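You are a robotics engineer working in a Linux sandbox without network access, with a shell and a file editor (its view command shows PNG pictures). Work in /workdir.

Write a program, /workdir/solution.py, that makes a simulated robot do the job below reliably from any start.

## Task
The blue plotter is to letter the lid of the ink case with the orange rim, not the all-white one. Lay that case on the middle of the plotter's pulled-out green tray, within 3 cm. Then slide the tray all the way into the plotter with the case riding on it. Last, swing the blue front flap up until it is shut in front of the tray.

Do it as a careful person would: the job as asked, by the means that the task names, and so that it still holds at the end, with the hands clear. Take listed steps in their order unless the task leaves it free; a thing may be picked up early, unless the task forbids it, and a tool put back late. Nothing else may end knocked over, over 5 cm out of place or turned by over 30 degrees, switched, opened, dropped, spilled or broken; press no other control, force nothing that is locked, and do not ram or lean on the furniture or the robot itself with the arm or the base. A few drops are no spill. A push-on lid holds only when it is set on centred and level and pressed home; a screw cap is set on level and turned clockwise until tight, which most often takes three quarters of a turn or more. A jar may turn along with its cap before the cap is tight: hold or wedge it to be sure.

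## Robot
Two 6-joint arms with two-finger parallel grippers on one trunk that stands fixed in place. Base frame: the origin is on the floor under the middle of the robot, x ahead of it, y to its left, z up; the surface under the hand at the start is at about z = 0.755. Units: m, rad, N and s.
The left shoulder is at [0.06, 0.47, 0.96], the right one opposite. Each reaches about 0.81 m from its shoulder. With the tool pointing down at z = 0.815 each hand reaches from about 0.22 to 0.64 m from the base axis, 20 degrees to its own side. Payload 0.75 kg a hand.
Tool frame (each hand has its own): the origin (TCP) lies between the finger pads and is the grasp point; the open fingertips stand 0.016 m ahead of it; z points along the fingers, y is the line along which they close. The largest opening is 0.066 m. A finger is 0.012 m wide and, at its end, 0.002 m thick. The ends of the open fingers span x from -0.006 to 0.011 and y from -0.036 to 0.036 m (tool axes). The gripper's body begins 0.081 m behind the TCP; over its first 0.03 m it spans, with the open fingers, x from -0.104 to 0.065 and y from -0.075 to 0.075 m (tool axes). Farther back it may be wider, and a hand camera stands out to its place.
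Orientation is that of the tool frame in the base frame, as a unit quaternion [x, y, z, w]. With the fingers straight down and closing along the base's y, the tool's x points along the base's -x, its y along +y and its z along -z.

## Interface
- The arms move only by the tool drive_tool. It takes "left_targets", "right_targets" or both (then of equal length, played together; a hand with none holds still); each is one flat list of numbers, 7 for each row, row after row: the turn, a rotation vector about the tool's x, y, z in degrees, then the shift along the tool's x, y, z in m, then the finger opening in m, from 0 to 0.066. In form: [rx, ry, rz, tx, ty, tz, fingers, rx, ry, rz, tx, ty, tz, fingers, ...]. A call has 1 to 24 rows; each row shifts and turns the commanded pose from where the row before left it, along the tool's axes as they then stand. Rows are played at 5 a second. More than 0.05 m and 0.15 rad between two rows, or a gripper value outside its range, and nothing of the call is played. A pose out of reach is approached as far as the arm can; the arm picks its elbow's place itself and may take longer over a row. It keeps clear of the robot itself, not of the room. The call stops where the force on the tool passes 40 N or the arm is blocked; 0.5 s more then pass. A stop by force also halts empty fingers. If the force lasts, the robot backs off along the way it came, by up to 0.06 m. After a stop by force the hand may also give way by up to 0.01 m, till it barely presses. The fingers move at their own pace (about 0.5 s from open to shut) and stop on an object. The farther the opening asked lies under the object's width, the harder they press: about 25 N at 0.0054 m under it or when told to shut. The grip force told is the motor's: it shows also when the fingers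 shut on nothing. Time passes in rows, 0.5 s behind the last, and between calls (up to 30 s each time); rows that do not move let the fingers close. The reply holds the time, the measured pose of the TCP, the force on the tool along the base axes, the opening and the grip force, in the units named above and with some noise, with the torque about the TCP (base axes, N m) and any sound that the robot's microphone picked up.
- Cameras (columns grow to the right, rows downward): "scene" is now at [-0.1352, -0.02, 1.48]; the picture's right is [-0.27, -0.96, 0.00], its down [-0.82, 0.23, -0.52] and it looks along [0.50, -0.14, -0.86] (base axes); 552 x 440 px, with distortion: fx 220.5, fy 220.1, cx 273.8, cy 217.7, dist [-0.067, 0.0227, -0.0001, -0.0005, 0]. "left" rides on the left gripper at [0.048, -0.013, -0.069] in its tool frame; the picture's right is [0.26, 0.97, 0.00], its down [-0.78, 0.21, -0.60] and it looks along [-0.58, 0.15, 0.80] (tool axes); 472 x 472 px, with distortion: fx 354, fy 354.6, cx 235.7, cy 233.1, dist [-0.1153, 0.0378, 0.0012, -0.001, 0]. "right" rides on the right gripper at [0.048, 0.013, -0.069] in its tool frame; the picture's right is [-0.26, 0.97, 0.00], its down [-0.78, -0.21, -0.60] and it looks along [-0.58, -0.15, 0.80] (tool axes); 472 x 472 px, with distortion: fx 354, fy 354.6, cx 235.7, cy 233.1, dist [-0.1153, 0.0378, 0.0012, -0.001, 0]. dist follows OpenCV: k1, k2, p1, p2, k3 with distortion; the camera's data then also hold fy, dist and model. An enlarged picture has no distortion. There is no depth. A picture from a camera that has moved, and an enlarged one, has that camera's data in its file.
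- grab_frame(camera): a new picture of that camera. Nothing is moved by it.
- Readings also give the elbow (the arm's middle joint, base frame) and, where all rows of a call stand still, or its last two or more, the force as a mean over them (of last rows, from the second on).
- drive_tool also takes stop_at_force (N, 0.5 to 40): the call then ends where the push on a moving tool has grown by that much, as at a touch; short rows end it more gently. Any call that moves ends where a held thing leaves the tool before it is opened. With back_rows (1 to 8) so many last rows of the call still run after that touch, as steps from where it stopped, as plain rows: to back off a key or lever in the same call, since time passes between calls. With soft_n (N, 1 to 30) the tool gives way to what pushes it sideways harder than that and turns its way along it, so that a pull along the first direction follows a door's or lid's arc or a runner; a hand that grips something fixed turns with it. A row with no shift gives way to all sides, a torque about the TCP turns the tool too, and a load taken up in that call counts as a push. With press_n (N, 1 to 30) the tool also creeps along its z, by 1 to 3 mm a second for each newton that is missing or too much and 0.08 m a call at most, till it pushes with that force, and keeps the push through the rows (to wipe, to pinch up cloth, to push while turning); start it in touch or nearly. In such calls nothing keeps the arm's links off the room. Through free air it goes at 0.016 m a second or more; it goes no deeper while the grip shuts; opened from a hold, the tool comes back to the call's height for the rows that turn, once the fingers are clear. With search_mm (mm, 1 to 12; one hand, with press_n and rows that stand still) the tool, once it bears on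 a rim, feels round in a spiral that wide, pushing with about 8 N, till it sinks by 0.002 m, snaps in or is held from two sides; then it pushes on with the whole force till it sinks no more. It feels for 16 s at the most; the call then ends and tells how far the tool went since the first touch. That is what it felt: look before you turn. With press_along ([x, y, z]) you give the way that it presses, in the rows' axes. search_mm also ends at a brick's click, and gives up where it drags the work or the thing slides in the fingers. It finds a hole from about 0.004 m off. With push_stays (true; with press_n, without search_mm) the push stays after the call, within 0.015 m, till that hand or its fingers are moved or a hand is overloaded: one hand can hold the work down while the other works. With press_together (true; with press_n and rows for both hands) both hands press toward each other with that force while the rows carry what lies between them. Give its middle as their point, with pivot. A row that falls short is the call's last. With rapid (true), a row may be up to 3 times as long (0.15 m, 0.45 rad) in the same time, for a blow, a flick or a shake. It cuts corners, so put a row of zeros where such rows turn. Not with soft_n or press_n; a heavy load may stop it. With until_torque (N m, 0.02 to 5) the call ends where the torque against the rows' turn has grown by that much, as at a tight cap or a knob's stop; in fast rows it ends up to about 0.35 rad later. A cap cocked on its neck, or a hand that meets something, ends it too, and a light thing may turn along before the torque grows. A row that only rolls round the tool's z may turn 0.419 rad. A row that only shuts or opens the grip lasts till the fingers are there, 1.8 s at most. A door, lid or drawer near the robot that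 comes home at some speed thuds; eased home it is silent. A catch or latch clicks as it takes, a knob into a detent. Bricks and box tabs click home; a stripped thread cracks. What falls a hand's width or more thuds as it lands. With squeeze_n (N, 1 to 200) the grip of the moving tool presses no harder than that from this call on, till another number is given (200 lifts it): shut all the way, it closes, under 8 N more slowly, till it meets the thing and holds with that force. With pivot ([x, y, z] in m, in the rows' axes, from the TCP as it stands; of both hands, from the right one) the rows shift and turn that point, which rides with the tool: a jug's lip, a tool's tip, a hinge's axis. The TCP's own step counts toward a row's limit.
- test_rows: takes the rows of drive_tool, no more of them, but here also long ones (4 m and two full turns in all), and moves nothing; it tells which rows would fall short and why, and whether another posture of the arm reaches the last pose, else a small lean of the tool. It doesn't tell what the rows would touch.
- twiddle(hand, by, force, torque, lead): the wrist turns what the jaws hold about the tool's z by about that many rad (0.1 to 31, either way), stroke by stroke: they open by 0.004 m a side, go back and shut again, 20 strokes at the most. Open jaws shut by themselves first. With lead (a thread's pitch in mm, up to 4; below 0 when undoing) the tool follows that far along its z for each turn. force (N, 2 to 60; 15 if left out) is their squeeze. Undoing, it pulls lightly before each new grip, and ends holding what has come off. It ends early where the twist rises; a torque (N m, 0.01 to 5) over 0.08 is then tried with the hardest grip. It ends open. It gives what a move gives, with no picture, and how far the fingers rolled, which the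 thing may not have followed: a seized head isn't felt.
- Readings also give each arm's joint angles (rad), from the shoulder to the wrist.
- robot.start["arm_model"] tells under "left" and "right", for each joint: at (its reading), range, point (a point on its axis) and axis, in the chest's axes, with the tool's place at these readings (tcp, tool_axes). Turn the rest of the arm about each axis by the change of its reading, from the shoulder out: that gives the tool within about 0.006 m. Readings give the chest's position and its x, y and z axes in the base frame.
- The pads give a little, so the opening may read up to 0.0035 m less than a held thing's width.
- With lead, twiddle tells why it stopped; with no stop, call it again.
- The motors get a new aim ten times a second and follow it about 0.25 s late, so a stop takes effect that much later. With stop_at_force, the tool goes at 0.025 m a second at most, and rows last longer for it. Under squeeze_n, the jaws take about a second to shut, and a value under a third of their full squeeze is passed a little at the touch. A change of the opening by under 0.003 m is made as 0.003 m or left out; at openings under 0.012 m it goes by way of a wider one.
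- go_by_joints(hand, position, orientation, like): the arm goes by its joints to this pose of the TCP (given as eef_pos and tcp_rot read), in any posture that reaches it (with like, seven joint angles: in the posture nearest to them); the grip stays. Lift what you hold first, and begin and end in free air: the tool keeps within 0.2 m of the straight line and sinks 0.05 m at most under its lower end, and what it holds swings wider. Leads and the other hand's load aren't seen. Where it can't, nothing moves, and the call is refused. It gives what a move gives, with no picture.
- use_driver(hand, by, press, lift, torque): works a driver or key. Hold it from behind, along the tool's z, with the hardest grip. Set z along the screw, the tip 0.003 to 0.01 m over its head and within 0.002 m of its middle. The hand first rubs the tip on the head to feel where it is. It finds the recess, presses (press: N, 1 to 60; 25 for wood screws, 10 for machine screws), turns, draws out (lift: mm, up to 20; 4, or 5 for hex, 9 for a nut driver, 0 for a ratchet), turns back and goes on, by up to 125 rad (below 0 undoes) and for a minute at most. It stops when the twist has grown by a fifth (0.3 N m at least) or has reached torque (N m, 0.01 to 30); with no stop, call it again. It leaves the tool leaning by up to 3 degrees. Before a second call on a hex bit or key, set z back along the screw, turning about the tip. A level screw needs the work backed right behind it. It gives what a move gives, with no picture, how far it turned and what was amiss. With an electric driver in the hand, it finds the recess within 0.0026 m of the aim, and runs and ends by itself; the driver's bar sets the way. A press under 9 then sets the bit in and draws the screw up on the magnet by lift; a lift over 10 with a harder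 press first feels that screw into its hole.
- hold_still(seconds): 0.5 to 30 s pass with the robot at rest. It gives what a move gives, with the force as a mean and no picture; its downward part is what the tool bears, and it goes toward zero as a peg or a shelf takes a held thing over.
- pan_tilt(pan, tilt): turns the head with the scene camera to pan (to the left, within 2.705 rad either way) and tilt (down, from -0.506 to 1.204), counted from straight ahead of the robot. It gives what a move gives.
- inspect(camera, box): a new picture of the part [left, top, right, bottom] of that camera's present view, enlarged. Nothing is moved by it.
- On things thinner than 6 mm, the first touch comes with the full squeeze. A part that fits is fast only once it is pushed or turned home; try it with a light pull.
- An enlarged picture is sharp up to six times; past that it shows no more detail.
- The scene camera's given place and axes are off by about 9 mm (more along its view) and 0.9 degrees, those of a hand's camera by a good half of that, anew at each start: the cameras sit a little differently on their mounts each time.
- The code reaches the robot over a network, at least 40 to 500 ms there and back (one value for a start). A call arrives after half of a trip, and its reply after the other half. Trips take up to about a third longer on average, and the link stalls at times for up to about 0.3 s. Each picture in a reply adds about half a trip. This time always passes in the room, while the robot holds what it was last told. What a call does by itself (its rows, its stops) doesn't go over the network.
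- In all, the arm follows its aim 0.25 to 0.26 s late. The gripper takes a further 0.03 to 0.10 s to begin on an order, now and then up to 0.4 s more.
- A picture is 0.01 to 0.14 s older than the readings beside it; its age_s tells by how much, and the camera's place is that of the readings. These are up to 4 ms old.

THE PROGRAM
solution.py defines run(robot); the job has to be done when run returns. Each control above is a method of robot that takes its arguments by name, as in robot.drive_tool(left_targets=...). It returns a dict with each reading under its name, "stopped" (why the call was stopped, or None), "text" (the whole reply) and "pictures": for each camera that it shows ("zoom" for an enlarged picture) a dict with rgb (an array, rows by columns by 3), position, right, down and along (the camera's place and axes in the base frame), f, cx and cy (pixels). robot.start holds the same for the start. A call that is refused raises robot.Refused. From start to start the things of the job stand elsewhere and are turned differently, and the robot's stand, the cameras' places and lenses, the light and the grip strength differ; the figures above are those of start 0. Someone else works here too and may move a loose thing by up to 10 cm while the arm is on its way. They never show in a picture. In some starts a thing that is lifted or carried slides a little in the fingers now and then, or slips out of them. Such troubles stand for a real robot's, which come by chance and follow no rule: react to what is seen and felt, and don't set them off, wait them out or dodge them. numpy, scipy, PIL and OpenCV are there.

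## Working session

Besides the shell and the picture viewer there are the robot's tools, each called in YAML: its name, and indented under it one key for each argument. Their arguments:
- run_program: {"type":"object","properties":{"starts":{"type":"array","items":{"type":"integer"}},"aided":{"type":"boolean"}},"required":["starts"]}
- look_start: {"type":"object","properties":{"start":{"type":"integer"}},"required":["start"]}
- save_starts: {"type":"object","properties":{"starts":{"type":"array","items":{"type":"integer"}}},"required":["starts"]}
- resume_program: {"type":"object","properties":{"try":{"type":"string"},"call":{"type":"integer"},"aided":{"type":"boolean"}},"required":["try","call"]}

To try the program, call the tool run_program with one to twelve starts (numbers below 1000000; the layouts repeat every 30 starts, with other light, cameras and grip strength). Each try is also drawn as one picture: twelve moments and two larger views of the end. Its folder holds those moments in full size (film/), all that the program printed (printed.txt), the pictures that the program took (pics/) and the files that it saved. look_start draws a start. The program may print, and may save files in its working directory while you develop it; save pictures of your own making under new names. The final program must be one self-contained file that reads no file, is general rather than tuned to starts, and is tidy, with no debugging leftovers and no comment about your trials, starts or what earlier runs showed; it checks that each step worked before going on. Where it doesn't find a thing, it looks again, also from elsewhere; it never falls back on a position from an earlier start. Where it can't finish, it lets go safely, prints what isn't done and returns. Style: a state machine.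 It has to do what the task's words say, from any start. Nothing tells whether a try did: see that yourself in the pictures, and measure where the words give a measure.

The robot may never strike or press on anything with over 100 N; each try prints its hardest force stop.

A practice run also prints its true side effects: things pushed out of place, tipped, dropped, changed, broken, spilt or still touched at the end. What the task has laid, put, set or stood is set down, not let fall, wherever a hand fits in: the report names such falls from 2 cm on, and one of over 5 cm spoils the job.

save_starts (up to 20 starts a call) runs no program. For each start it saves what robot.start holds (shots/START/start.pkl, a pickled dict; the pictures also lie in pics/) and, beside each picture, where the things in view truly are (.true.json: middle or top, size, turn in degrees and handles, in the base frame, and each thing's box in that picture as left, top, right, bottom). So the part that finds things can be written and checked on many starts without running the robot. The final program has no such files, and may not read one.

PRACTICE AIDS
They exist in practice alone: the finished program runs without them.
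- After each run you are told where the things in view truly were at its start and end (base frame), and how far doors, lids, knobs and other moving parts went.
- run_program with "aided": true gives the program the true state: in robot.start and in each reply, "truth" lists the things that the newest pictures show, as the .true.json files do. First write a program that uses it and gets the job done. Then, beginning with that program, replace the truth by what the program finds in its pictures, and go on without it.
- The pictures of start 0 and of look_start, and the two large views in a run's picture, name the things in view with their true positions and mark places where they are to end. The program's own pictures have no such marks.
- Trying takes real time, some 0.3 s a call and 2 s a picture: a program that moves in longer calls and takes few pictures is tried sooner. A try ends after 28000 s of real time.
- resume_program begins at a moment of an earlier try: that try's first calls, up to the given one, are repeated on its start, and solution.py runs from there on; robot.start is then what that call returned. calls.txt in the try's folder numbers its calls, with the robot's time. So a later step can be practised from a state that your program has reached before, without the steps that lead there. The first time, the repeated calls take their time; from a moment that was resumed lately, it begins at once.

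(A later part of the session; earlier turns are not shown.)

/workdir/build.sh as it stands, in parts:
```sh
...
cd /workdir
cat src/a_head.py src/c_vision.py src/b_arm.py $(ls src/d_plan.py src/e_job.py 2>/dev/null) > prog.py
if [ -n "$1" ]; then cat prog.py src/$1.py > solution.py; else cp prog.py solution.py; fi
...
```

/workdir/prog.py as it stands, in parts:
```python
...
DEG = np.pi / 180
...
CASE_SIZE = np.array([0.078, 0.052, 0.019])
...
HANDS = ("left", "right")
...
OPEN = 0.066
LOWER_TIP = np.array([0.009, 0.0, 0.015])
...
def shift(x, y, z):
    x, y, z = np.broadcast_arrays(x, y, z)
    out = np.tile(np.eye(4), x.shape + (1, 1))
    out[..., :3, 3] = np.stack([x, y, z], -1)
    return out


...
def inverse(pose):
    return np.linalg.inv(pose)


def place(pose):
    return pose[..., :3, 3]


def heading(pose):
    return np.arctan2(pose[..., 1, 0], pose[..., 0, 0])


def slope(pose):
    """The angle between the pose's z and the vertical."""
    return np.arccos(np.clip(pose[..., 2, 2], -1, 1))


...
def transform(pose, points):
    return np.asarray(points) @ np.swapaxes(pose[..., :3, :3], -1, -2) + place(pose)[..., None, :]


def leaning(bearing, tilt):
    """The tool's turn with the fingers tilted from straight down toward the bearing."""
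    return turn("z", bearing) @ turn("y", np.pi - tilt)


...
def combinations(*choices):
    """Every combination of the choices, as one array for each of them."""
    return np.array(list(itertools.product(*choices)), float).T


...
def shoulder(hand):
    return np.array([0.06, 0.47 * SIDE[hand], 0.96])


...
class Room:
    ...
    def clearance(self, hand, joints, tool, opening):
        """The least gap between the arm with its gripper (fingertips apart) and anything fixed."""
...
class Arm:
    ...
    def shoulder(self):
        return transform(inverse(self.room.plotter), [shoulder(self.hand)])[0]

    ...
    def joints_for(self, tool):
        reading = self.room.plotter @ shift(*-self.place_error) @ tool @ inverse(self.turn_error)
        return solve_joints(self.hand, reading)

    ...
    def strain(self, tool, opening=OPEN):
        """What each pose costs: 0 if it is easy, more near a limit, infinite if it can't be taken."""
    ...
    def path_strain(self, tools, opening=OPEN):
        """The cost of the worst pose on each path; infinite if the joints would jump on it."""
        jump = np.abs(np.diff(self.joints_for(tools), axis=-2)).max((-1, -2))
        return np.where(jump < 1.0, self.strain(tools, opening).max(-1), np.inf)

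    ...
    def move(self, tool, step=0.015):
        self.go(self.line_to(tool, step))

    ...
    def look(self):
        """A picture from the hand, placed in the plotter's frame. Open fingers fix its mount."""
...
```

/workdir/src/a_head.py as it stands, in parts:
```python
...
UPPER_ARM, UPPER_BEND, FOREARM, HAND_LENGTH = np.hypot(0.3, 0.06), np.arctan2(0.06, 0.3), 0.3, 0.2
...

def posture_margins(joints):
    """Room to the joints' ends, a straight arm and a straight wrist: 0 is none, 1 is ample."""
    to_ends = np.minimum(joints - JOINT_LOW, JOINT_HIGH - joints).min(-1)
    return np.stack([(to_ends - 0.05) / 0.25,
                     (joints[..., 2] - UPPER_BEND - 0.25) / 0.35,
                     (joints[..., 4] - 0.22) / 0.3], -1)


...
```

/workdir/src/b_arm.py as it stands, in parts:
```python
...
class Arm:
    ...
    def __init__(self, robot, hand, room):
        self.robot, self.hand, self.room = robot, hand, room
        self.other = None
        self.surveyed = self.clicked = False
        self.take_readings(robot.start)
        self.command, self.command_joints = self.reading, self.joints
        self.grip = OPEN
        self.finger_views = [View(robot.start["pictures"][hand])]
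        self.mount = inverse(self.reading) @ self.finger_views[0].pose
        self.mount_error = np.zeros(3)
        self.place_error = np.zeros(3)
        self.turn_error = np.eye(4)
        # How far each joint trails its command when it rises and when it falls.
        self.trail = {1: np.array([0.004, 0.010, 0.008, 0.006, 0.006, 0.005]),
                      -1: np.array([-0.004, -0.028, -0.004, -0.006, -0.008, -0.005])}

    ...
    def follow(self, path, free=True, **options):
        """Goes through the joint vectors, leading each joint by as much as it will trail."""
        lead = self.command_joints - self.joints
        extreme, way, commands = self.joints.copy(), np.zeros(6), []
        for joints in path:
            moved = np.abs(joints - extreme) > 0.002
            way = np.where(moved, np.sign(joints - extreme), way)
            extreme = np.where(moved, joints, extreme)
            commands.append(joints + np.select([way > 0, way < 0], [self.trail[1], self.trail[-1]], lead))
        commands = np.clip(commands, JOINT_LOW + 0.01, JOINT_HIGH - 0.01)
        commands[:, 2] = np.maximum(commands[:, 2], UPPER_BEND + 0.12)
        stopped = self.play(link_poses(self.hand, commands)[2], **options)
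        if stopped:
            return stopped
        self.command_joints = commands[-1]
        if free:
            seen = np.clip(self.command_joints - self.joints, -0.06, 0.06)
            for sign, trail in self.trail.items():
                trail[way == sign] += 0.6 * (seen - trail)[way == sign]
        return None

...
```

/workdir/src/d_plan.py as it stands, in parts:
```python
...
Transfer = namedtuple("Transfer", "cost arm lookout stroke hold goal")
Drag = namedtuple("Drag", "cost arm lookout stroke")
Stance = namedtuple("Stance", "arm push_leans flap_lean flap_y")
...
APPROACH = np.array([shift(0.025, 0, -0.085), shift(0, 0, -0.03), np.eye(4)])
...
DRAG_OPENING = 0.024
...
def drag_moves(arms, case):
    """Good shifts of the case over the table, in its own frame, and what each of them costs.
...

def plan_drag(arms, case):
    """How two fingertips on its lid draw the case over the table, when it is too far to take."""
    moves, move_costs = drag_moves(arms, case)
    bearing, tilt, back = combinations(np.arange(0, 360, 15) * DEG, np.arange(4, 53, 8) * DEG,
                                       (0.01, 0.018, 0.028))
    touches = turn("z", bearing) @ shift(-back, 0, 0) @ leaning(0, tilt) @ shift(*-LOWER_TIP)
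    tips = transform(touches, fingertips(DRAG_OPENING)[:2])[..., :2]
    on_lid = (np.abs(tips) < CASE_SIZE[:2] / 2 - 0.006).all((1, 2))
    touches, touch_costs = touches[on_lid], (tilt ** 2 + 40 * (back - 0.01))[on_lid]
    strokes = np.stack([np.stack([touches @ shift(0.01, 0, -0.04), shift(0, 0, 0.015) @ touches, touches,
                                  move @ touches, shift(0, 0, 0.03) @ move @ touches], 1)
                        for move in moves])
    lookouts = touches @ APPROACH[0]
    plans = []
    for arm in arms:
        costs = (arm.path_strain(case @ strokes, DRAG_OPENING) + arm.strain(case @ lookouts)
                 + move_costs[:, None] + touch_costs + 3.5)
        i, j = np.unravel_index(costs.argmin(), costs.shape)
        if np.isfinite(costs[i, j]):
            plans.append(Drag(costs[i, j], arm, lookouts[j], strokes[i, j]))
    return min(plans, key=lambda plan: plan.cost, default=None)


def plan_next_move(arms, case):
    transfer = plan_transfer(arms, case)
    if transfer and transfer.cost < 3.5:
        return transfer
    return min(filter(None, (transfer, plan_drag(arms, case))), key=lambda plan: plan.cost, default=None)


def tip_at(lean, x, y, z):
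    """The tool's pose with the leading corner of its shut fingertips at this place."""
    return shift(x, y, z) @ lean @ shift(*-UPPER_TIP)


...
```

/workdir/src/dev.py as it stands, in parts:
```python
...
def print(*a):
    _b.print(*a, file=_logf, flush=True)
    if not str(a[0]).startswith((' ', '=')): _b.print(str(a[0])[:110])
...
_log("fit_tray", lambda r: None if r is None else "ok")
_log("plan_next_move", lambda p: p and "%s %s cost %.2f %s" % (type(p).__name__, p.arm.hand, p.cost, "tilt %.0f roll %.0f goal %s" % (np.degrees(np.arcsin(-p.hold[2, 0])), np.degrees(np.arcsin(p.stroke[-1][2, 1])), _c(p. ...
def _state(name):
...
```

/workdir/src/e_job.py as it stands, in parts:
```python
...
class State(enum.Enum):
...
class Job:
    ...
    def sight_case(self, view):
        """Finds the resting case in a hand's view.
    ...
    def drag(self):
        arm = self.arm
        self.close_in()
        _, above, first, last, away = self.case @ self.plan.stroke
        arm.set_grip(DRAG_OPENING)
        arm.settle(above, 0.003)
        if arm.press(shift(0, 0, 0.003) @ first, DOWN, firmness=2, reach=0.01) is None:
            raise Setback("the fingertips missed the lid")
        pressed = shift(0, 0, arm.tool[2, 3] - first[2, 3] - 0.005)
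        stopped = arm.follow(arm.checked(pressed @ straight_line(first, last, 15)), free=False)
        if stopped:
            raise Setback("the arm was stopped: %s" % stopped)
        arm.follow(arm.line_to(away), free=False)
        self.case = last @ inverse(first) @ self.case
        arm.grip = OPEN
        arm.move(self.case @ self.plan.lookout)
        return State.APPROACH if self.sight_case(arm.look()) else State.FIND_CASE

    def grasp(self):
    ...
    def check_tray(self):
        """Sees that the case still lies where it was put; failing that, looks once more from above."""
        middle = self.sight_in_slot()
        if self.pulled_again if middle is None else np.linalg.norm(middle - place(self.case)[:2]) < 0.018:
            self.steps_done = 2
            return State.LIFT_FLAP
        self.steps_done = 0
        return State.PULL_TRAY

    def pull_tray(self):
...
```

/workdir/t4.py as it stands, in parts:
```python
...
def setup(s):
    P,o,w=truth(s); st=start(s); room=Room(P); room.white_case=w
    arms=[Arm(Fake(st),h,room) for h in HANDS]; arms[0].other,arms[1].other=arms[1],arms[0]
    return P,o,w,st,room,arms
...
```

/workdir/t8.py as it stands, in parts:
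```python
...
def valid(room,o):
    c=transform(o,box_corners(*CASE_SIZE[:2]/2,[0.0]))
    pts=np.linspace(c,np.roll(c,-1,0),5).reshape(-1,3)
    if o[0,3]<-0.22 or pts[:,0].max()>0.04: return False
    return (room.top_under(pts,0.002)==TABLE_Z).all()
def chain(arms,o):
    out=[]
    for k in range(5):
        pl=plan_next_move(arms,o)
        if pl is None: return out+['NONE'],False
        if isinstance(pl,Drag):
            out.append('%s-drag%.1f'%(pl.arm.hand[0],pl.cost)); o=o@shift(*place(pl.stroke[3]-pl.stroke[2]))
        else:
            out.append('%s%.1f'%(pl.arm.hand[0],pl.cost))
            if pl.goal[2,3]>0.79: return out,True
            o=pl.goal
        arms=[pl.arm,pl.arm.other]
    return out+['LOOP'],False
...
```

```bash
cd /workdir && python3 - <<'E'
import re
p='src/a_head.py'; s=open(p).read()
s=s.replace('''def posture_margins(joints):''','''def leverage(joints):
    """How far out from the shoulder the arm's weight lies, as a share of what is usual."""
    upper, fore = joints[1] + UPPER_BEND, joints[1] + joints[2]
    return max((UPPER_ARM * np.sin(upper) + 0.7 * FOREARM * np.sin(fore) + 0.03) / 0.33, 0.3)


def posture_margins(joints):''')
open(p,'w').write(s)
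p='src/b_arm.py'; s=open(p).read()
s=s.replace('''            commands.append(joints + np.select([way > 0, way < 0], [self.trail[1], self.trail[-1]], lead))
''','''            load = np.array([1, leverage(joints) if way[1] < 0 else 1, 1, 1, 1, 1])
            trail = np.select([way > 0, way < 0], [self.trail[1], self.trail[-1]], lead)
            commands.append(joints + load * trail)
''')
s=s.replace('''            seen = np.clip(self.command_joints - self.joints, -0.06, 0.06)
            for sign, trail in self.trail.items():
                trail[way == sign] += 0.6 * (seen - trail)[way == sign]
''','''            seen = np.clip((self.command_joints - self.joints) / load, -0.06, 0.06)
            for sign, trail in self.trail.items():
                trail[way == sign] += 0.4 * (seen - trail)[way == sign]
''')
s=s.replace('''        """Goes through the joint vectors, leading each joint by as much as it will trail."""
''','''        """Goes through the joint vectors, leading each joint by as much as it will trail.

        The shoulder trails the more, the farther out it lifts the arm.
        """
''')
s=s.replace("# How far each joint trails its command when it rises and when it falls.","# How far each joint trails its command when its angle grows and when it shrinks.")
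open(p,'w').write(s)
E
./build.sh dev; cat t4.py | head -40; cat util.py | head -40
```

```text
from util import *
import time,sys
class Fake:
    def __init__(s,st): s.start=st
def setup(s):
    P,o,w=truth(s); st=start(s); room=Room(P); room.white_case=w
    arms=[Arm(Fake(st),h,room) for h in HANDS]; arms[0].other,arms[1].other=arms[1],arms[0]
    return P,o,w,st,room,arms
if __name__=='__main__':
  for s in (map(int,sys.argv[1:]) if len(sys.argv)>1 else range(30)):
    P,o,w,st,room,arms=setup(s)
    t=time.time(); pl=plan_next_move(arms,o); t=time.time()-t
    def d(pl):
        if pl is None: return 'NONE'
        if isinstance(pl,Drag): return '%s DRAG c%.2f tilt%.0f len %.3f'%(pl.arm.hand,pl.cost,180-np.degrees(slope(pl.stroke[2])),np.linalg.norm(place(pl.stroke[3]-pl.stroke[2])))
        g=pl.stroke[-1]; z=g[:3,2]
        return '%s c%.2f tilt%.0f roll%.0f goal(%.3f %.3f %.0f)'%(pl.arm.hand,pl.cost,np.degrees(np.arcsin(-pl.hold[2,0])),np.degrees(np.arcsin(g[2,1])),*pl.goal[:2,3],np.degrees(heading(pl.goal@pl.hold@turn('y',np.pi))))
    out=d(pl)
    for k in range(3):
        if pl is None: break
        if isinstance(pl,Drag):
            dv=place(pl.stroke[3]-pl.stroke[2]); o=o@shift(*dv)
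        elif pl.goal[2,3]<0.79: o=pl.goal
        else: break
        pl=plan_next_move(arms,o); out+=' -> '+d(pl)
    pass
    sn=plan_stance([pl.arm,pl.arm.other] if pl else arms); room.tray_out=True
    ds='NONE' if sn is None else '%s push b%.0f t%.0f flap b%.0f t%.0f y%.2f'%(sn.arm.hand,np.degrees(np.arctan2(sn.push_leans[0,1,2],sn.push_leans[0,0,2])),180-np.degrees(slope(sn.push_leans[0])),np.degrees(np.arctan2(sn.flap_lean[1,2],sn.flap_lean[0,2])),180-np.degrees(slope(sn.flap_lean)),sn.flap_y)
    eye=np.array(st['pictures']['scene']['position'])
    rj=[place(link_poses(a.hand,resting_joints(a,eye))[2]) for a in arms]
    print(s,'%.1fs'%t,out,'|',ds)
import json,pickle,numpy as np
from prog import *
np.set_printoptions(precision=3,suppress=True,linewidth=220)
def truth(s):
    T=[t for c in('scene','left','right') for t in json.load(open(f'/workdir/shots/{s%30}/pics/000_{c}.true.json'))['things']]
    mat=[t for t in T if t['name']=='pen plotter mat'][0]
    P=shift(*mat['top'][:2],0)@turn('z',(mat['yaw']+90)*DEG)
    cs=[inverse(P)@shift(*t['centre'][:2],0.774)@turn('z',t['yaw']*DEG) for t in T if 'ink' in t['name']]
    o=[c for c in cs if c[1,3]>0]; w=[c for c in cs if c[1,3]<0]
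    return P,o[0],(w[0] if w else None)
def start(s): return pickle.load(open(f'/workdir/shots/{s}/start.pkl','rb'))
def loadpic(f):
    d=json.load(open(f[:-4]+'.json')); d['rgb']=cv2.imread(f)[:,:,::-1]; return d
```

```bash
cd /workdir && time python3 t8.py 1 10 19 23 25 24 20 26
```

```text
19 orig (-0.205 0.215 180) bad 0
23 orig (-0.108 0.160 -89) bad 2 (-0.076 0.244 -89 r0.758) ['NONE'] (-0.090 0.240 -89 r0.756) ['NONE']
25 orig (-0.147 0.220 92) bad 1 (-0.153 0.291 92 r0.759) ['NONE']
24 orig (-0.120 0.195 180) bad 1 (-0.125 0.283 180 r0.749) ['NONE']
20 orig (-0.120 0.170 180) bad 0
26 orig (-0.127 0.190 92) bad 0
4 60
real	0m55.220s
user	0m53.579s
sys	0m1.288s
```

```bash
cd /workdir && python3 - <<'E'
p='src/d_plan.py'; s=open(p).read()
a=s.index('def plan_drag(arms, case):'); b=s.index('def plan_next_move')
s=s[:a]+'''def plan_drag(arms, case):
    """How two fingertips on its lid draw the case over the table, when it is too far to take.

    A hand that has to reach out flat to touch the lid stands steeper before and after that.
    """
    moves, move_costs = drag_moves(arms, case)
    swing, tilt, ease, back = combinations(np.array([-60, -35, -15, 0, 15, 35, 60]) * DEG,
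                                           np.array([4, 14, 24, 34, 42, 48, 54, 59]) * DEG,
                                           (0, 0.15, 0.3), (0.01, 0.02, 0.04))
    touch_costs = tilt ** 2 + ease + 30 * (back - 0.01)
    plans = []
    for arm in arms:
        x, y, _ = transform(inverse(case), [arm.shoulder])[0]
        bearing = np.arctan2(-y, -x) + swing
        way = np.array([np.cos(bearing), np.sin(bearing)])
        on_lid = CASE_SIZE[:2, None] / 2 - 0.008 - DRAG_OPENING / 2 * np.abs(way[::-1])
        spots = shift(*np.clip(-back * way, -on_lid, on_lid), 0)
        flat, half, steep = (spots @ leaning(bearing, tilt * (1 - share * ease)) @ shift(*-LOWER_TIP)
                             for share in (0, 0.5, 1))
        lookouts = steep @ APPROACH[0]
        onsets = np.stack([half @ shift(0.01, 0, -0.04), shift(0, 0, 0.015) @ flat, flat], 1)
        costs = arm.strain(case @ lookouts) + touch_costs + 3.5
        usable = np.isfinite(costs + arm.path_strain(case @ onsets, DRAG_OPENING))
        if usable.any():
            ends = moves[:, None, None] @ shift(0, 0, [0, 0.03]) @ steep[usable, None]
            strokes = np.concatenate([np.tile(onsets[usable], (len(moves), 1, 1, 1, 1)), ends], 2)
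            costs = costs[usable] + move_costs[:, None] + arm.path_strain(case @ strokes, DRAG_OPENING)
            i, j = np.unravel_index(costs.argmin(), costs.shape)
            if np.isfinite(costs[i, j]):
                plans.append(Drag(costs[i, j], arm, lookouts[usable][j], strokes[i, j], moves[i]))
    return min(plans, key=lambda plan: plan.cost, default=None)


'''+s[b:]
s=s.replace('Drag = namedtuple("Drag", "cost arm lookout stroke")','Drag = namedtuple("Drag", "cost arm lookout stroke move")')
open(p,'w').write(s)
p='src/e_job.py'; s=open(p).read()
s=s.replace('''        self.case = last @ inverse(first) @ self.case
        arm.grip = OPEN
        arm.move(self.case @ self.plan.lookout)
        return State.APPROACH if self.sight_case(arm.look()) else State.FIND_CASE
''','''        self.case = self.case @ self.plan.move
        return State.APPROACH
''')
s=s.replace('''        if self.pulled_again if middle is None else np.linalg.norm(middle - place(self.case)[:2]) < 0.018:
            self.steps_done = 2
            return State.LIFT_FLAP
        self.steps_done = 0
        return State.PULL_TRAY
''','''        if middle is None:
            in_place = self.pulled_again
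        else:
            in_place = np.linalg.norm(middle - place(self.case)[:2]) < 0.018
        self.steps_done = 2 if in_place else 0
        return State.LIFT_FLAP if in_place else State.PULL_TRAY
''')
open(p,'w').write(s)
import re
for p in ('t8.py','t4.py'):
    s=open(p).read()
    s=s.replace("o=o@shift(*place(pl.stroke[3]-pl.stroke[2]))","o=o@pl.move").replace("dv=place(pl.stroke[3]-pl.stroke[2]); o=o@shift(*dv)","o=o@pl.move")
    open(p,'w').write(s)
p='src/dev.py'; s=open(p).read()
s=s.replace('else place(p.stroke[3] - p.stroke[2])))','else "%s tilt %s" % (place(p.move), np.round(180 - np.degrees(slope(p.stroke))))))')
open(p,'w').write(s)
E
./build.sh dev; cat > t17.py <<'E'
from t8 import *
# outward moves by the full 10 cm
bad=tot=0
for s in (map(int,sys.argv[1:]) if len(sys.argv)>1 else range(30)):
    P,o,w,st,room,arms=setup(s)
    for a in np.arange(0,360,30)*DEG:
        m=shift(0.1*np.cos(a),0.1*np.sin(a),0)@o
        r=min(np.linalg.norm((place(P@m)-shoulder(h))[:2]) for h in HANDS)
        if not valid(room,m) or r<0.68: continue
        t=time.time(); out,ok=chain(arms,m); tot+=1; bad+=not ok
        pl=plan_next_move(arms,m)
        print(s,'(%.3f %.3f %.0f r%.3f) %s %.1fs'%(m[0,3],m[1,3],np.degrees(heading(m)),r,out,time.time()-t), np.round(180-np.degrees(slope(pl.stroke))) if pl else '',place(pl.move) if isinstance(pl,Drag) else '',flush=True)
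print(bad,tot)
E
python3 t17.py
```

```text
Traceback (most recent call last):
  File "/workdir/t17.py", line 1, in <module>
    from t8 import *
  File "/workdir/t8.py", line 2, in <module>
    rng=np.random.default_rng(int(sys.argv[1]))
                                  ~~~~~~~~^^^
IndexError: list index out of range
```

```bash
cd /workdir && sed -i 's/^rng=.*/rng=np.random.default_rng(int(sys.argv[1]) if len(sys.argv)>1 else 0)/' t8.py && time python3 t17.py
```

```text
5 (-0.087 0.216 180 r0.700) ['l3.7', 'r0.5'] 3.6s [40. 40.] 
5 (-0.101 0.266 180 r0.700) ['l3.8', 'r0.5'] 3.5s [40. 40.] 
6 (-0.083 0.276 178 r0.720) ['l-drag4.9', 'l3.1', 'r0.6'] 3.4s [39. 42. 42. 36. 36.] [0.077 0.021 0.   ]
6 (-0.120 0.313 178 r0.698) ['l3.9', 'r0.5'] 3.9s [40. 40.] 
6 (-0.083 0.176 178 r0.697) ['l3.6', 'r0.5'] 3.7s [40. 40.] 
9 (-0.103 0.241 1 r0.691) ['l3.6', 'r0.5'] 3.8s [40. 40.] 
9 (-0.116 0.291 1 r0.693) ['l3.6', 'r0.5'] 3.8s [40. 40.] 
11 (-0.071 0.206 92 r0.714) ['l-drag5.2', 'l3.3', 'r0.4'] 3.7s [39. 42. 42. 36. 36.] [-0.08   0.139  0.   ]
11 (-0.108 0.243 92 r0.687) ['l-drag4.7', 'l3.3', 'r0.4'] 4.7s [34. 34. 34. 34. 34.] [-0.099  0.099  0.   ]
19 (-0.155 0.302 180 r0.713) ['r-drag5.2', 'r0.3'] 3.4s [36. 42. 42. 29. 29.] [0.   0.16 0.  ]
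19 (-0.205 0.315 180 r0.734) ['r-drag5.9', 'r0.4'] 2.5s [44. 48. 48. 41. 41.] [-0.041  0.155  0.   ]
20 (-0.070 0.257 180 r0.728) ['l-drag5.1', 'l3.2', 'r0.4'] 3.3s [39. 42. 42. 36. 36.] [0.08 0.   0.  ]
20 (-0.120 0.270 180 r0.684) ['l3.5', 'r0.5'] 1.5s [40. 40.] 
23 (-0.058 0.247 -89 r0.758) ['NONE'] 1.3s  
23 (-0.108 0.260 -89 r0.779) ['NONE'] 1.2s  
23 (-0.158 0.247 -89 r0.777) ['NONE'] 1.2s  
23 (-0.195 0.210 -89 r0.753) ['r-drag6.2', 'r0.3'] 1.6s [41. 48. 48. 34. 34.] [0.087 0.05  0.   ]
23 (-0.208 0.160 -89 r0.710) ['r1.7'] 0.1s [40. 40.] 
24 (-0.034 0.245 180 r0.734) ['r-drag18.0', 'r-drag4.3', 'r0.0'] 4.6s [39. 42. 42. 36. 36.] [0.135 0.036 0.   ]
24 (-0.070 0.282 180 r0.759) ['r-drag15.6', 'r1.9'] 1.9s [46. 54. 54. 38. 38.] [0.07  0.121 0.   ]
24 (-0.120 0.295 180 r0.762) ['r-drag15.2', 'r1.9'] 1.8s [46. 54. 54. 38. 38.] [0.036 0.135 0.   ]
24 (-0.170 0.282 180 r0.741) ['r-drag6.5', 'r0.4'] 2.7s [44. 48. 48. 41. 41.] [0.   0.16 0.  ]
24 (-0.207 0.245 180 r0.702) ['r-drag4.9', 'r0.0'] 5.5s [31. 34. 34. 29. 29.] [-0.041  0.155  0.   ]
25 (-0.060 0.270 92 r0.727) ['r3.4'] 1.6s [41. 41.] 
25 (-0.097 0.307 92 r0.767) ['r-drag7.0', 'r0.2'] 1.6s [41. 48. 48. 34. 34.] [-0.135  0.036  0.   ]
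25 (-0.147 0.320 92 r0.787) ['NONE'] 1.5s  
25 (-0.197 0.307 92 r0.784) ['NONE'] 1.5s  
26 (-0.040 0.240 92 r0.752) ['l-drag7.3', 'l3.5', 'r0.4'] 5.2s [41. 48. 48. 34. 34.] [0.   0.16 0.  ]
26 (-0.077 0.277 92 r0.727) ['l-drag6.2', 'l3.5', 'r0.4'] 6.0s [36. 42. 42. 29. 29.] [-0.07   0.121  0.   ]
26 (-0.127 0.290 92 r0.683) ['l-drag4.8', 'l3.4', 'r0.4'] 4.7s [34. 34. 34. 34. 34.] [-0.139  0.08   0.   ]
5 30
real	1m29.513s
user	1m25.217s
sys	0m4.213s
```

```bash
cd /workdir && cat > t18.py <<'E'
from t4 import *
for s,xy in ((23,(-0.108,0.26)),(23,(-0.058,0.247)),(25,(-0.147,0.32))):
    P,o,w,st,room,arms=setup(s); case=o.copy(); case[:2,3]=xy; arm=arms[1]
    print(s,xy,'shoulder',arm.shoulder)
    x,y,_=transform(inverse(case),[arm.shoulder])[0]
    mv,mc=drag_moves(arms,case); print(np.c_[place(case@mv-case)[:,:2],mc][np.isfinite(mc)].T)
    for tilt in (42,48,51,54,57,59,62):
        b=np.arctan2(-y,-x); way=np.array([np.cos(b),np.sin(b)])
        on=CASE_SIZE[:2]/2-0.008-DRAG_OPENING/2*np.abs(way[::-1]); sp=np.clip(-0.04*way,-on,on)
        T=case@shift(*sp,0)@leaning(b,tilt*DEG)@shift(*-LOWER_TIP)
        j=arm.joints_for(T); print(tilt,sp,j,posture_margins(j),room.clearance(arm.hand,j,T,DRAG_OPENING))
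E
python3 t18.py
```

```text
23 (-0.108, 0.26) shoulder [ 0.04  -0.505  0.96 ]
[[ 0.011  0.001  0.021  0.001  0.017  0.031 -0.019  0.001  0.022 -0.024 -0.048 -0.069 -0.029 -0.058 -0.083 -0.034 -0.068 -0.097 -0.039 -0.078  0.001]
 [-0.038 -0.04  -0.034 -0.06  -0.058 -0.051 -0.078 -0.08  -0.077 -0.097 -0.087 -0.072 -0.116 -0.105 -0.086 -0.136 -0.122 -0.101 -0.155 -0.14  -0.04 ]
 [13.799 13.826 13.937  3.444 12.701 12.915  1.514  2.141  3.077  1.039  1.309 13.224  0.782  0.825 12.741  0.443  0.738  1.83   0.497  0.641 13.826]]
42 [0.029 0.006] [ 0.189  1.406  0.197  0.002  0.805 -0.002] [-0.941 -0.714  1.949] 0.015187092087090119
48 [0.029 0.006] [ 0.189  1.262  0.543  0.003  0.499 -0.004] [-0.363  0.273  0.931] 0.005460509403648653
51 [0.029 0.006] [ 0.189  1.219  0.66   0.004  0.373 -0.005] [-0.191  0.607  0.51 ] 0.0023807997574851955
54 [0.029 0.006] [ 0.189  1.192  0.745  0.006  0.262 -0.007] [-0.084  0.852  0.139] 0.0015585890182476317
57 [0.029 0.006] [ 0.189  1.175  0.813  0.01   0.159 -0.011] [-0.017  1.044 -0.204] -0.002608867603140601
59 [0.029 0.006] [ 0.189  1.168  0.85   0.018  0.093 -0.018] [ 0.011  1.151 -0.422] -0.007196799850111783
62 [0.029 0.006] [ 0.189  1.163  0.897  1.852  0.002 -1.853] [ 0.031  1.284 -0.727] -0.014108477665793033
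23 (-0.058, 0.247) shoulder [ 0.04  -0.505  0.96 ]
[[-0.069 -0.069 -0.086 -0.083 -0.103 -0.097 -0.12  -0.111 -0.078 -0.137]
 [-0.041 -0.072 -0.052 -0.086 -0.062 -0.101 -0.072 -0.115 -0.14  -0.082]
 [14.592  1.28  14.311  1.016 14.06   0.902  2.139  0.737  0.748  1.941]]
42 [0.03  0.004] [ 0.128  1.191  0.634  0.002  0.583 -0.003] [-0.082  0.533  1.21 ] 0.01064115481330153
48 [0.03  0.004] [ 0.128  1.121  0.832  0.004  0.351 -0.005] [0.2   1.098 0.437] -0.00038696383536029194
51 [0.03  0.004] [ 0.128  1.101  0.903  0.006  0.247 -0.007] [0.279 1.301 0.092] -0.0059933774739555565
54 [0.03  0.004] [ 0.128  1.088  0.962  0.011  0.149 -0.012] [ 0.331  1.471 -0.238] -0.011640923221797099
57 [0.03  0.004] [ 0.128  1.081  1.012  0.032  0.054 -0.033] [ 0.361  1.613 -0.554] -0.017314121548546273
59 [0.03  0.004] [ 0.128  1.079  1.041  2.91   0.008 -2.911] [ 0.369  1.695 -0.708] -0.018222995949187325
62 [0.03  0.004] [ 0.128  1.079  1.077  3.123  0.097 -3.124] [-0.479  1.8   -0.41 ] -0.018070131034450078
25 (-0.147, 0.32) shoulder [-0.01  -0.455  0.96 ]
[[ 0.012  0.001  0.021  0.018  0.002  0.032  0.023  0.003  0.042  0.029  0.003 -0.022  0.004  0.035 -0.027 -0.031  0.005  0.041  0.006 -0.036  0.156]
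 [-0.038 -0.04  -0.034 -0.057 -0.06  -0.051 -0.077 -0.08  -0.068 -0.096 -0.1   -0.097 -0.12  -0.115 -0.117 -0.136 -0.14  -0.134 -0.16  -0.156 -0.036]
 [13.806 13.812 13.966 12.712 12.721 12.958  1.149  1.18   1.522  0.973  1.016  1.032  0.49   0.581  0.743  0.47   0.52   0.546  0.48   0.527 13.696]]
42 [-0.029 -0.006] [ 0.173  1.406  0.197  0.002  0.805 -0.003] [-0.94  -0.714  1.951] 0.04264115481330156
48 [-0.029 -0.006] [ 0.173  1.363  0.336  0.003  0.604 -0.004] [-0.77  -0.318  1.281] 0.031613036164639736
51 [-0.029 -0.006] [ 0.173  1.28   0.534  0.004  0.437 -0.006] [-0.436  0.248  0.725] 0.026006622526044472
54 [-0.029 -0.006] [ 0.173  1.241  0.644  0.006  0.314 -0.008] [-0.279  0.563  0.313] 0.02035907677820293
57 [-0.029 -0.006] [ 0.172  1.218  0.725  0.01   0.205 -0.011] [-0.186  0.792 -0.051] 0.014685878451453756
59 [-0.029 -0.006] [ 0.172  1.208  0.768  0.016  0.137 -0.017] [-0.146  0.915 -0.278] 0.010897172127316786
62 [-0.029 -0.006] [ 0.172  1.199  0.821  0.056  0.04  -0.057] [-0.112  1.066 -0.6  ] 0.005215790138987882
```

```bash
cd /workdir && python3 - <<'E'
p='src/d_plan.py'; s=open(p).read()
s=s.replace("np.array([4, 14, 24, 34, 42, 48, 54, 59]) * DEG,","np.array([4, 14, 24, 32, 38, 42, 45, 48, 51, 54]) * DEG,")
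s=s.replace("CASE_SIZE[:2, None] / 2 - 0.008 - DRAG_OPENING / 2","CASE_SIZE[:2, None] / 2 - 0.006 - DRAG_OPENING / 2")
open(p,'w').write(s)
p='src/a_head.py'; s=open(p).read()
s=s.replace("(to_ends - 0.05) / 0.25","(to_ends - 0.025) / 0.275")
open(p,'w').write(s)
E
./build.sh dev; time python3 t17.py 23 24 25 26
```

```text
23 (-0.058 0.247 -89 r0.758) ['r-drag7.0', 'r0.4'] 1.7s [39. 42. 42. 36. 36.] [ 0.113 -0.113  0.   ]
23 (-0.108 0.260 -89 r0.779) ['NONE'] 1.3s  
23 (-0.158 0.247 -89 r0.777) ['r-drag7.3', 'r0.3'] 1.5s [43. 51. 51. 36. 36.] [0.12 0.   0.  ]
23 (-0.195 0.210 -89 r0.753) ['r-drag5.9', 'r0.3'] 2.2s [42. 45. 45. 38. 38.] [0.097 0.026 0.   ]
23 (-0.208 0.160 -89 r0.710) ['r1.5'] 0.1s [40. 40.] 
24 (-0.034 0.245 180 r0.734) ['r-drag7.8', 'r-drag4.8', 'r0.0'] 6.0s [39. 42. 42. 36. 36.] [0.16 0.   0.  ]
24 (-0.070 0.282 180 r0.759) ['r-drag13.8', 'r0.9'] 2.0s [43. 51. 51. 36. 36.] [0.08  0.139 0.   ]
24 (-0.120 0.295 180 r0.762) ['r-drag8.6', 'r0.6'] 2.0s [43. 51. 51. 36. 36.] [0.   0.16 0.  ]
24 (-0.170 0.282 180 r0.741) ['r-drag6.2', 'r0.3'] 3.4s [44. 48. 48. 41. 41.] [0.   0.16 0.  ]
24 (-0.207 0.245 180 r0.702) ['r-drag4.8', 'r0.0'] 7.0s [35. 38. 38. 32. 32.] [-0.041  0.155  0.   ]
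25 (-0.060 0.270 92 r0.727) ['r2.3'] 0.1s [40. 40.] 
25 (-0.097 0.307 92 r0.767) ['r-drag6.7', 'r0.3'] 1.8s [42. 45. 45. 38. 38.] [-0.097  0.026  0.   ]
25 (-0.147 0.320 92 r0.787) ['NONE'] 1.9s  
25 (-0.197 0.307 92 r0.784) ['NONE'] 1.7s  
26 (-0.040 0.240 92 r0.752) ['l-drag6.8', 'l3.5', 'r0.4'] 6.5s [47. 51. 51. 43. 43.] [0.   0.16 0.  ]
26 (-0.077 0.277 92 r0.727) ['l-drag5.9', 'l3.5', 'r0.4'] 6.9s [42. 45. 45. 38. 38.] [-0.07   0.121  0.   ]
26 (-0.127 0.290 92 r0.683) ['l-drag4.7', 'l3.3', 'r0.4'] 5.8s [32. 32. 32. 32. 32.] [-0.139  0.08   0.   ]
3 17
real	0m52.644s
user	0m49.085s
sys	0m3.604s
```

run_program:
  starts: [113,80,92,103,106,101,114,116]

```text
start 113: the program ran to its end; ended at 130 s after 109 calls; force stops 0; side effects: none; picture: runs/020_start113/film.png
truly, at the start (base frame, m): shut ink case middle [0.725, -0.322, 0.764], turned -179.0 degrees; pen plotter mat top [0.565, -0.43, 0.787], turned -180.0 degrees; pen plotter bed middle [0.565, -0.427, 0.784], slid to 0.135 (shut 0.0, open 0.135); pen plotter flap middle [0.565, -0.433, 0.774], turned to 90.0 degrees (shut 0.0, open 90.0); pen plotter power button middle [0.343, -0.507, 0.895], slid to -0.0 (shut 0.0, open 0.003); pen plotter start button middle [0.393, -0.507, 0.895], slid to -0.0 (shut 0.0, open 0.003); shut ink case middle [0.324, -0.31, 0.764], turned 90.0 degrees; pen plotter middle [0.565, -0.565, 0.839], turned -180.0 degrees
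truly, at the end (base frame, m): shut ink case middle [0.57, -0.556, 0.796], turned 120.0 degrees; pen plotter bed middle [0.565, -0.562, 0.784], slid to 0.0 (shut 0.0, open 0.135); pen plotter flap middle [0.565, -0.481, 0.816], turned to -0.0 degrees (shut 0.0, open 90.0); pen plotter power button middle [0.343, -0.508, 0.895], slid to -0.0 (shut 0.0, open 0.003); pen plotter start button middle [0.393, -0.508, 0.895], slid to -0.0 (shut 0.0, open 0.003); shut ink case middle [0.324, -0.31, 0.764], turned 90.0 degrees; pen plotter middle [0.565, -0.565, 0.839], turned -180.0 degrees
truly, parts that move: pen plotter bed slides from 0 (shut) to 135 (open) mm: 135 at the start, -0 to 135 on the way, 0 at the end; pen plotter flap turns from 0 (shut) to 90 (open) degrees: 90 at the start, -0 to 90 on the way, -0 at the end; pen plotter power button slides from 0 (shut) to 3 (open) mm: -0 at the start, -0 to -0 on the way, -0 at the end; pen plotter start button slides from 0 (shut) to 3 (open) mm: -0 at the start, -0 to -0 on the way, -0 at the end; credenza top right drawer slides from 0 (shut) to 315 (open) mm: 0 at the start, 0 to 0 on the way, 0 at the end; credenza middle right drawer slides from 0 (shut) to 315 (open) mm: 0 at the start, 0 to 0 on the way, 0 at the end; credenza top left drawer slides from 0 (shut) to 315 (open) mm: 0 at the start, 0 to 0 on the way, 0 at the end; pen plotter carriage slides from -170 (shut) to 170 (open) mm: 150 at the start, 150 to 150 on the way, 150 at the end
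GRASP: the case is not where it was
Done.

start 80: the program ran to its end; ended at 192 s after 121 calls; force stops 0; side effects: none; picture: runs/020_start80/film.png
truly, at the start (base frame, m): shut ink case middle [0.598, 0.088, 0.764], turned 135.0 degrees; pen plotter mat top [0.562, -0.117, 0.787], turned -135.0 degrees; pen plotter bed middle [0.56, -0.115, 0.784], slid to 0.135 (shut 0.0, open 0.135); pen plotter flap middle [0.564, -0.119, 0.774], turned to 90.0 degrees (shut 0.0, open 90.0); pen plotter power button middle [0.46, -0.328, 0.895], slid to -0.0 (shut 0.0, open 0.003); pen plotter start button middle [0.495, -0.293, 0.895], slid to -0.0 (shut 0.0, open 0.003); shut ink case middle [0.315, -0.194, 0.764], turned 135.0 degrees; pen plotter middle [0.658, -0.212, 0.839], turned -135.0 degrees
truly, at the end (base frame, m): shut ink case middle [0.66, -0.207, 0.796], turned 165.0 degrees; pen plotter mat top [0.658, -0.212, 0.787], turned -135.0 degrees; pen plotter bed middle [0.656, -0.21, 0.784], slid to 0.0 (shut 0.0, open 0.135); pen plotter flap middle [0.598, -0.153, 0.816], turned to -0.0 degrees (shut 0.0, open 90.0); pen plotter power button middle [0.46, -0.328, 0.895], slid to -0.0 (shut 0.0, open 0.003); pen plotter start button middle [0.495, -0.293, 0.895], slid to -0.0 (shut 0.0, open 0.003); shut ink case middle [0.315, -0.194, 0.764], turned 135.0 degrees; pen plotter carriage middle [0.552, -0.318, 0.839], slid to 0.15 (shut -0.17, open 0.17); pen plotter pen holder middle [0.552, -0.318, 0.815], slid to 0.0 (shut -0.04, open 0.04); pen plotter pen middle [0.552, -0.318, 0.81], slid to -0.0 (shut 0.0, open 0.006)
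truly, parts that move: pen plotter bed slides from 0 (shut) to 135 (open) mm: 135 at the start, -0 to 135 on the way, 0 at the end; pen plotter flap turns from 0 (shut) to 90 (open) degrees: 90 at the start, -0 to 90 on the way, -0 at the end; pen plotter power button slides from 0 (shut) to 3 (open) mm: -0 at the start, -0 to -0 on the way, -0 at the end; pen plotter start button slides from 0 (shut) to 3 (open) mm: -0 at the start, -0 to -0 on the way, -0 at the end; credenza top right drawer slides from 0 (shut) to 315 (open) mm: 0 at the start, 0 to 0 on the way, 0 at the end; pen plotter carriage slides from -170 (shut) to 170 (open) mm: 150 at the start, 150 to 150 on the way, 150 at the end; credenza top left drawer slides from 0 (shut) to 315 (open) mm: 0 at the start, 0 to 0 on the way, 0 at the end; credenza middle right drawer slides from 0 (shut) to 315 (open) mm: 0 at the start, 0 to 0 on the way, 0 at the end
GRASP: the case is not where it was
Done.

start 92: the program ran to its end; ended at 122 s after 91 calls; force stops 0; side effects: none; picture: runs/020_start92/film.png
truly, at the start (base frame, m): shut ink case middle [0.042, 0.891, 0.764], turned -135.0 degrees; pen plotter mat top [0.258, 0.845, 0.787], turned -45.0 degrees; pen plotter bed middle [0.256, 0.843, 0.784], slid to 0.135 (shut 0.0, open 0.135); pen plotter flap middle [0.26, 0.847, 0.774], turned to 90.0 degrees (shut 0.0, open 90.0); shut ink case middle [0.325, 0.608, 0.764], turned -135.0 degrees
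truly, at the end (base frame, m): pen plotter bed middle [0.351, 0.939, 0.784], slid to 0.0 (shut 0.0, open 0.135); pen plotter flap middle [0.294, 0.881, 0.816], turned to -0.0 degrees (shut 0.0, open 90.0); shut ink case middle [0.325, 0.608, 0.764], turned -135.0 degrees; pen plotter pen middle [0.459, 0.835, 0.81], slid to -0.0 (shut 0.0, open 0.006)
truly, parts that move: pen plotter bed slides from 0 (shut) to 135 (open) mm: 135 at the start, -0 to 135 on the way, 0 at the end; pen plotter flap turns from 0 (shut) to 90 (open) degrees: 90 at the start, -0 to 90 on the way, -0 at the end; pen plotter start button slides from 0 (shut) to 3 (open) mm: -0 at the start, -0 to -0 on the way, -0 at the end; pen plotter pen slides from 0 (shut) to 6 (open) mm: -0 at the start, -0 to -0 on the way, -0 at the end; pen plotter power button slides from 0 (shut) to 3 (open) mm: -0 at the start, -0 to -0 on the way, -0 at the end; credenza top right drawer slides from 0 (shut) to 315 (open) mm: 0 at the start, 0 to 0 on the way, 0 at the end; credenza top left drawer slides from 0 (shut) to 315 (open) mm: 0 at the start, 0 to 0 on the way, 0 at the end; credenza middle right drawer slides from 0 (shut) to 315 (open) mm: 0 at the start, 0 to 0 on the way, 0 at the end
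Done.

start 103: the program ran to its end; ended at 127 s after 86 calls; force stops 0; side effects: none; picture: runs/020_start103/film.png
truly, at the start (base frame, m): shut ink case middle [0.175, 0.674, 0.764], turned -137.0 degrees; pen plotter mat top [0.47, 0.633, 0.787], turned -45.0 degrees; pen plotter bed middle [0.468, 0.631, 0.784], slid to 0.135 (shut 0.0, open 0.135); pen plotter flap middle [0.472, 0.635, 0.774], turned to 90.0 degrees (shut 0.0, open 90.0); jar lid middle [0.265, 1.057, 0.919], turned -135.0 degrees; wired paper posy middle [0.265, 1.057, 0.861], turned -15.0 degrees; wired paper posy middle [0.265, 1.057, 0.832], turned -55.0 degrees; craft book middle [0.208, 1.122, 0.858], turned -45.0 degrees; mesh magazine file middle [0.196, 1.147, 0.92], turned -45.0 degrees; flower jar middle [0.265, 1.057, 0.83], turned -135.0 degrees; craft book middle [0.19, 1.139, 0.854], turned -45.0 degrees; wired paper posy middle [0.265, 1.057, 0.803], turned -95.0 degrees; craft book middle [0.14, 1.189, 0.9], turned -45.0 degrees; jar lid middle [0.389, 1.032, 0.934], turned -135.0 degrees; craft book middle [0.122, 1.207, 0.896], turned -45.0 degrees; wired paper posy middle [0.265, 1.057, 0.774], turned -135.0 degrees
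truly, at the end (base frame, m): shut ink case middle [0.563, 0.726, 0.796], turned 75.0 degrees; pen plotter bed middle [0.564, 0.727, 0.784], slid to 0.0 (shut 0.0, open 0.135); pen plotter flap middle [0.506, 0.669, 0.816], turned to -0.0 degrees (shut 0.0, open 90.0)
truly, parts that move: pen plotter bed slides from 0 (shut) to 135 (open) mm: 135 at the start, -0 to 135 on the way, 0 at the end; pen plotter flap turns from 0 (shut) to 90 (open) degrees: 90 at the start, -0 to 90 on the way, -0 at the end; credenza top right drawer slides from 0 (shut) to 315 (open) mm: 0 at the start, 0 to 0 on the way, 0 at the end; credenza top left drawer slides from 0 (shut) to 315 (open) mm: 0 at the start, 0 to 0 on the way, 0 at the end; credenza middle left drawer slides from 0 (shut) to 315 (open) mm: 0 at the start, 0 to 0 on the way, 0 at the end; credenza middle right drawer slides from 0 (shut) to 315 (open) mm: 0 at the start, 0 to 0 on the way, 0 at the end; pen plotter power button slides from 0 (shut) to 3 (open) mm: -0 at the start, -0 to -0 on the way, -0 at the end; pen plotter start button slides from 0 (shut) to 3 (open) mm: -0 at the start, -0 to -0 on the way, -0 at the end
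Done.

start 106: the program ran to its end; ended at 103 s after 85 calls; force stops 0; side effects: none; picture: runs/020_start106/film.png
truly, at the start (base frame, m): shut ink case middle [0.45, -0.65, 0.764], turned 89.0 degrees; pen plotter bed middle [0.265, -0.727, 0.784], slid to 0.135 (shut 0.0, open 0.135); pen plotter flap middle [0.265, -0.733, 0.774], turned to 90.0 degrees (shut 0.0, open 90.0); credenza top right drawer middle [0.266, -0.703, 0.621], slid to 0.0 (shut 0.0, open 0.315); pen plotter middle [0.265, -0.865, 0.839], turned -180.0 degrees
truly, at the end (base frame, m): shut ink case middle [0.273, -0.858, 0.796], turned 77.0 degrees; pen plotter bed middle [0.265, -0.862, 0.784], slid to 0.0 (shut 0.0, open 0.135); pen plotter flap middle [0.265, -0.781, 0.816], turned to -0.0 degrees (shut 0.0, open 90.0); pen plotter start button middle [0.093, -0.807, 0.895], slid to -0.0 (shut 0.0, open 0.003); pen plotter power button middle [0.043, -0.807, 0.895], slid to -0.0 (shut 0.0, open 0.003)
truly, parts that move: pen plotter bed slides from 0 (shut) to 135 (open) mm: 135 at the start, -0 to 135 on the way, 0 at the end; pen plotter flap turns from 0 (shut) to 90 (open) degrees: 90 at the start, -0 to 90 on the way, -0 at the end; credenza top right drawer slides from 0 (shut) to 315 (open) mm: 0 at the start, 0 to 0 on the way, 0 at the end; pen plotter power button slides from 0 (shut) to 3 (open) mm: -0 at the start, -0 to -0 on the way, -0 at the end; pen plotter start button slides from 0 (shut) to 3 (open) mm: -0 at the start, -0 to -0 on the way, -0 at the end; credenza top left drawer slides from 0 (shut) to 315 (open) mm: 0 at the start, 0 to 0 on the way, 0 at the end; credenza middle right drawer slides from 0 (shut)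 to 315 (open) mm: 0 at the start, 0 to 0 on the way, 0 at the end; credenza middle left drawer slides from 0 (shut) to 315 (open) mm: 0 at the start, 0 to 0 on the way, 0 at the end
Done.

start 101: the program ran to its end; ended at 151 s after 110 calls; force stops 0; side effects: none; picture: runs/020_start101/film.png
truly, at the start (base frame, m): shut ink case middle [0.561, 0.105, 0.764], turned 47.0 degrees; pen plotter mat top [0.562, -0.117, 0.787], turned -135.0 degrees; pen plotter bed middle [0.56, -0.115, 0.784], slid to 0.135 (shut 0.0, open 0.135); pen plotter flap middle [0.564, -0.119, 0.774], turned to 90.0 degrees (shut 0.0, open 90.0); pen plotter power button middle [0.46, -0.328, 0.895], slid to -0.0 (shut 0.0, open 0.003); pen plotter start button middle [0.495, -0.293, 0.895], slid to -0.0 (shut 0.0, open 0.003); shut ink case middle [0.31, -0.199, 0.764], turned 135.0 degrees; pen plotter middle [0.658, -0.212, 0.839], turned -135.0 degrees
truly, at the end (base frame, m): shut ink case middle [0.661, -0.213, 0.796], turned -17.0 degrees; pen plotter bed middle [0.656, -0.21, 0.784], slid to 0.0 (shut 0.0, open 0.135); pen plotter flap middle [0.598, -0.153, 0.816], turned to -0.0 degrees (shut 0.0, open 90.0); pen plotter power button middle [0.46, -0.328, 0.895], slid to -0.0 (shut 0.0, open 0.003); pen plotter start button middle [0.495, -0.293, 0.895], slid to -0.0 (shut 0.0, open 0.003); shut ink case middle [0.31, -0.199, 0.764], turned 135.0 degrees
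truly, parts that move: pen plotter bed slides from 0 (shut) to 135 (open) mm: 135 at the start, -0 to 135 on the way, 0 at the end; pen plotter flap turns from 0 (shut) to 90 (open) degrees: 90 at the start, -0 to 90 on the way, -0 at the end; pen plotter power button slides from 0 (shut) to 3 (open) mm: -0 at the start, -0 to -0 on the way, -0 at the end; pen plotter start button slides from 0 (shut) to 3 (open) mm: -0 at the start, -0 to -0 on the way, -0 at the end; credenza top right drawer slides from 0 (shut) to 315 (open) mm: 0 at the start, 0 to 0 on the way, 0 at the end; pen plotter carriage slides from -170 (shut) to 170 (open) mm: 150 at the start, 150 to 150 on the way, 150 at the end; credenza top left drawer slides from 0 (shut) to 315 (open) mm: 0 at the start, 0 to 0 on the way, 0 at the end; credenza middle right drawer slides from 0 (shut) to 315 (open) mm: 0 at the start, 0 to 0 on the way, 0 at the end
Done.

start 114: the program ran to its end; ended at 126 s after 100 calls; force stops 0; side effects: none; picture: runs/020_start114/film.png
truly, at the start (base frame, m): shut ink case middle [0.615, -0.106, 0.764], turned 135.0 degrees; pen plotter mat top [0.562, -0.329, 0.787], turned -135.0 degrees; pen plotter bed middle [0.56, -0.327, 0.784], slid to 0.135 (shut 0.0, open 0.135); pen plotter flap middle [0.564, -0.331, 0.774], turned to 90.0 degrees (shut 0.0, open 90.0); pen plotter power button middle [0.46, -0.541, 0.895], slid to -0.0 (shut 0.0, open 0.003); pen plotter start button middle [0.495, -0.505, 0.895], slid to -0.0 (shut 0.0, open 0.003); shut ink case middle [0.332, -0.389, 0.764], turned 135.0 degrees; roller embosser middle [0.559, 0.912, 0.819], turned -135.0 degrees; pen plotter middle [0.658, -0.424, 0.839], turned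 -135.0 degrees
truly, at the end (base frame, m): pen plotter mat top [0.658, -0.424, 0.787], turned -135.0 degrees; pen plotter bed middle [0.656, -0.422, 0.784], slid to 0.0 (shut 0.0, open 0.135); pen plotter flap middle [0.598, -0.365, 0.816], turned to -0.0 degrees (shut 0.0, open 90.0); shut ink case middle [0.332, -0.389, 0.764], turned 135.0 degrees
truly, parts that move: pen plotter bed slides from 0 (shut) to 135 (open) mm: 135 at the start, -0 to 135 on the way, 0 at the end; pen plotter flap turns from 0 (shut) to 90 (open) degrees: 90 at the start, -0 to 90 on the way, -0 at the end; pen plotter power button slides from 0 (shut) to 3 (open) mm: -0 at the start, -0 to -0 on the way, -0 at the end; pen plotter start button slides from 0 (shut) to 3 (open) mm: -0 at the start, -0 to -0 on the way, -0 at the end; pen plotter pen slides from 0 (shut) to 6 (open) mm: -0 at the start, -0 to -0 on the way, -0 at the end; credenza top right drawer slides from 0 (shut) to 315 (open) mm: 0 at the start, 0 to 0 on the way, 0 at the end; credenza middle right drawer slides from 0 (shut) to 315 (open) mm: 0 at the start, 0 to 0 on the way, 0 at the end; credenza top left drawer slides from 0 (shut) to 315 (open) mm: 0 at the start, 0 to 0 on the way, 0 at the end
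DRAG: the case is not where it was
Done.

start 116: the program ran to its end; ended at 170 s after 133 calls; force stops 0; side effects: none; picture: runs/020_start116/film.png
truly, at the start (base frame, m): shut ink case middle [0.607, 0.107, 0.764], turned 47.0 degrees; pen plotter mat top [0.562, -0.117, 0.787], turned -135.0 degrees; pen plotter bed middle [0.56, -0.115, 0.784], slid to 0.135 (shut 0.0, open 0.135); pen plotter flap middle [0.564, -0.119, 0.774], turned to 90.0 degrees (shut 0.0, open 90.0); pen plotter power button middle [0.46, -0.328, 0.895], slid to -0.0 (shut 0.0, open 0.003); pen plotter start button middle [0.495, -0.293, 0.895], slid to -0.0 (shut 0.0, open 0.003); shut ink case middle [0.288, -0.104, 0.764], turned 135.0 degrees; pen plotter middle [0.658, -0.212, 0.839], turned -135.0 degrees
truly, at the end (base frame, m): shut ink case middle [0.658, -0.214, 0.796], turned -17.0 degrees; pen plotter mat top [0.658, -0.212, 0.787], turned -135.0 degrees; pen plotter bed middle [0.656, -0.21, 0.784], slid to 0.0 (shut 0.0, open 0.135); pen plotter flap middle [0.598, -0.153, 0.816], turned to -0.0 degrees (shut 0.0, open 90.0); pen plotter power button middle [0.46, -0.328, 0.895], slid to -0.0 (shut 0.0, open 0.003); pen plotter start button middle [0.495, -0.293, 0.895], slid to -0.0 (shut 0.0, open 0.003); shut ink case middle [0.288, -0.104, 0.764], turned 135.0 degrees
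truly, parts that move: pen plotter bed slides from 0 (shut) to 135 (open) mm: 135 at the start, 0 to 135 on the way, 0 at the end; pen plotter flap turns from 0 (shut) to 90 (open) degrees: 90 at the start, -0 to 90 on the way, -0 at the end; pen plotter power button slides from 0 (shut) to 3 (open) mm: -0 at the start, -0 to -0 on the way, -0 at the end; pen plotter start button slides from 0 (shut) to 3 (open) mm: -0 at the start, -0 to -0 on the way, -0 at the end; credenza top right drawer slides from 0 (shut) to 315 (open) mm: 0 at the start, 0 to 0 on the way, 0 at the end; pen plotter carriage slides from -170 (shut) to 170 (open) mm: 150 at the start, 150 to 150 on the way, 150 at the end; pen plotter pen holder slides from -40 (shut) to 40 (open) mm: 0 at the start, 0 to 0 on the way, 0 at the end; pen plotter pen slides from 0 (shut) to 6 (open) mm: -0 at the start, -0 to -0 on the way, -0 at the end
DRAG: the case is not where it was
Done.
```

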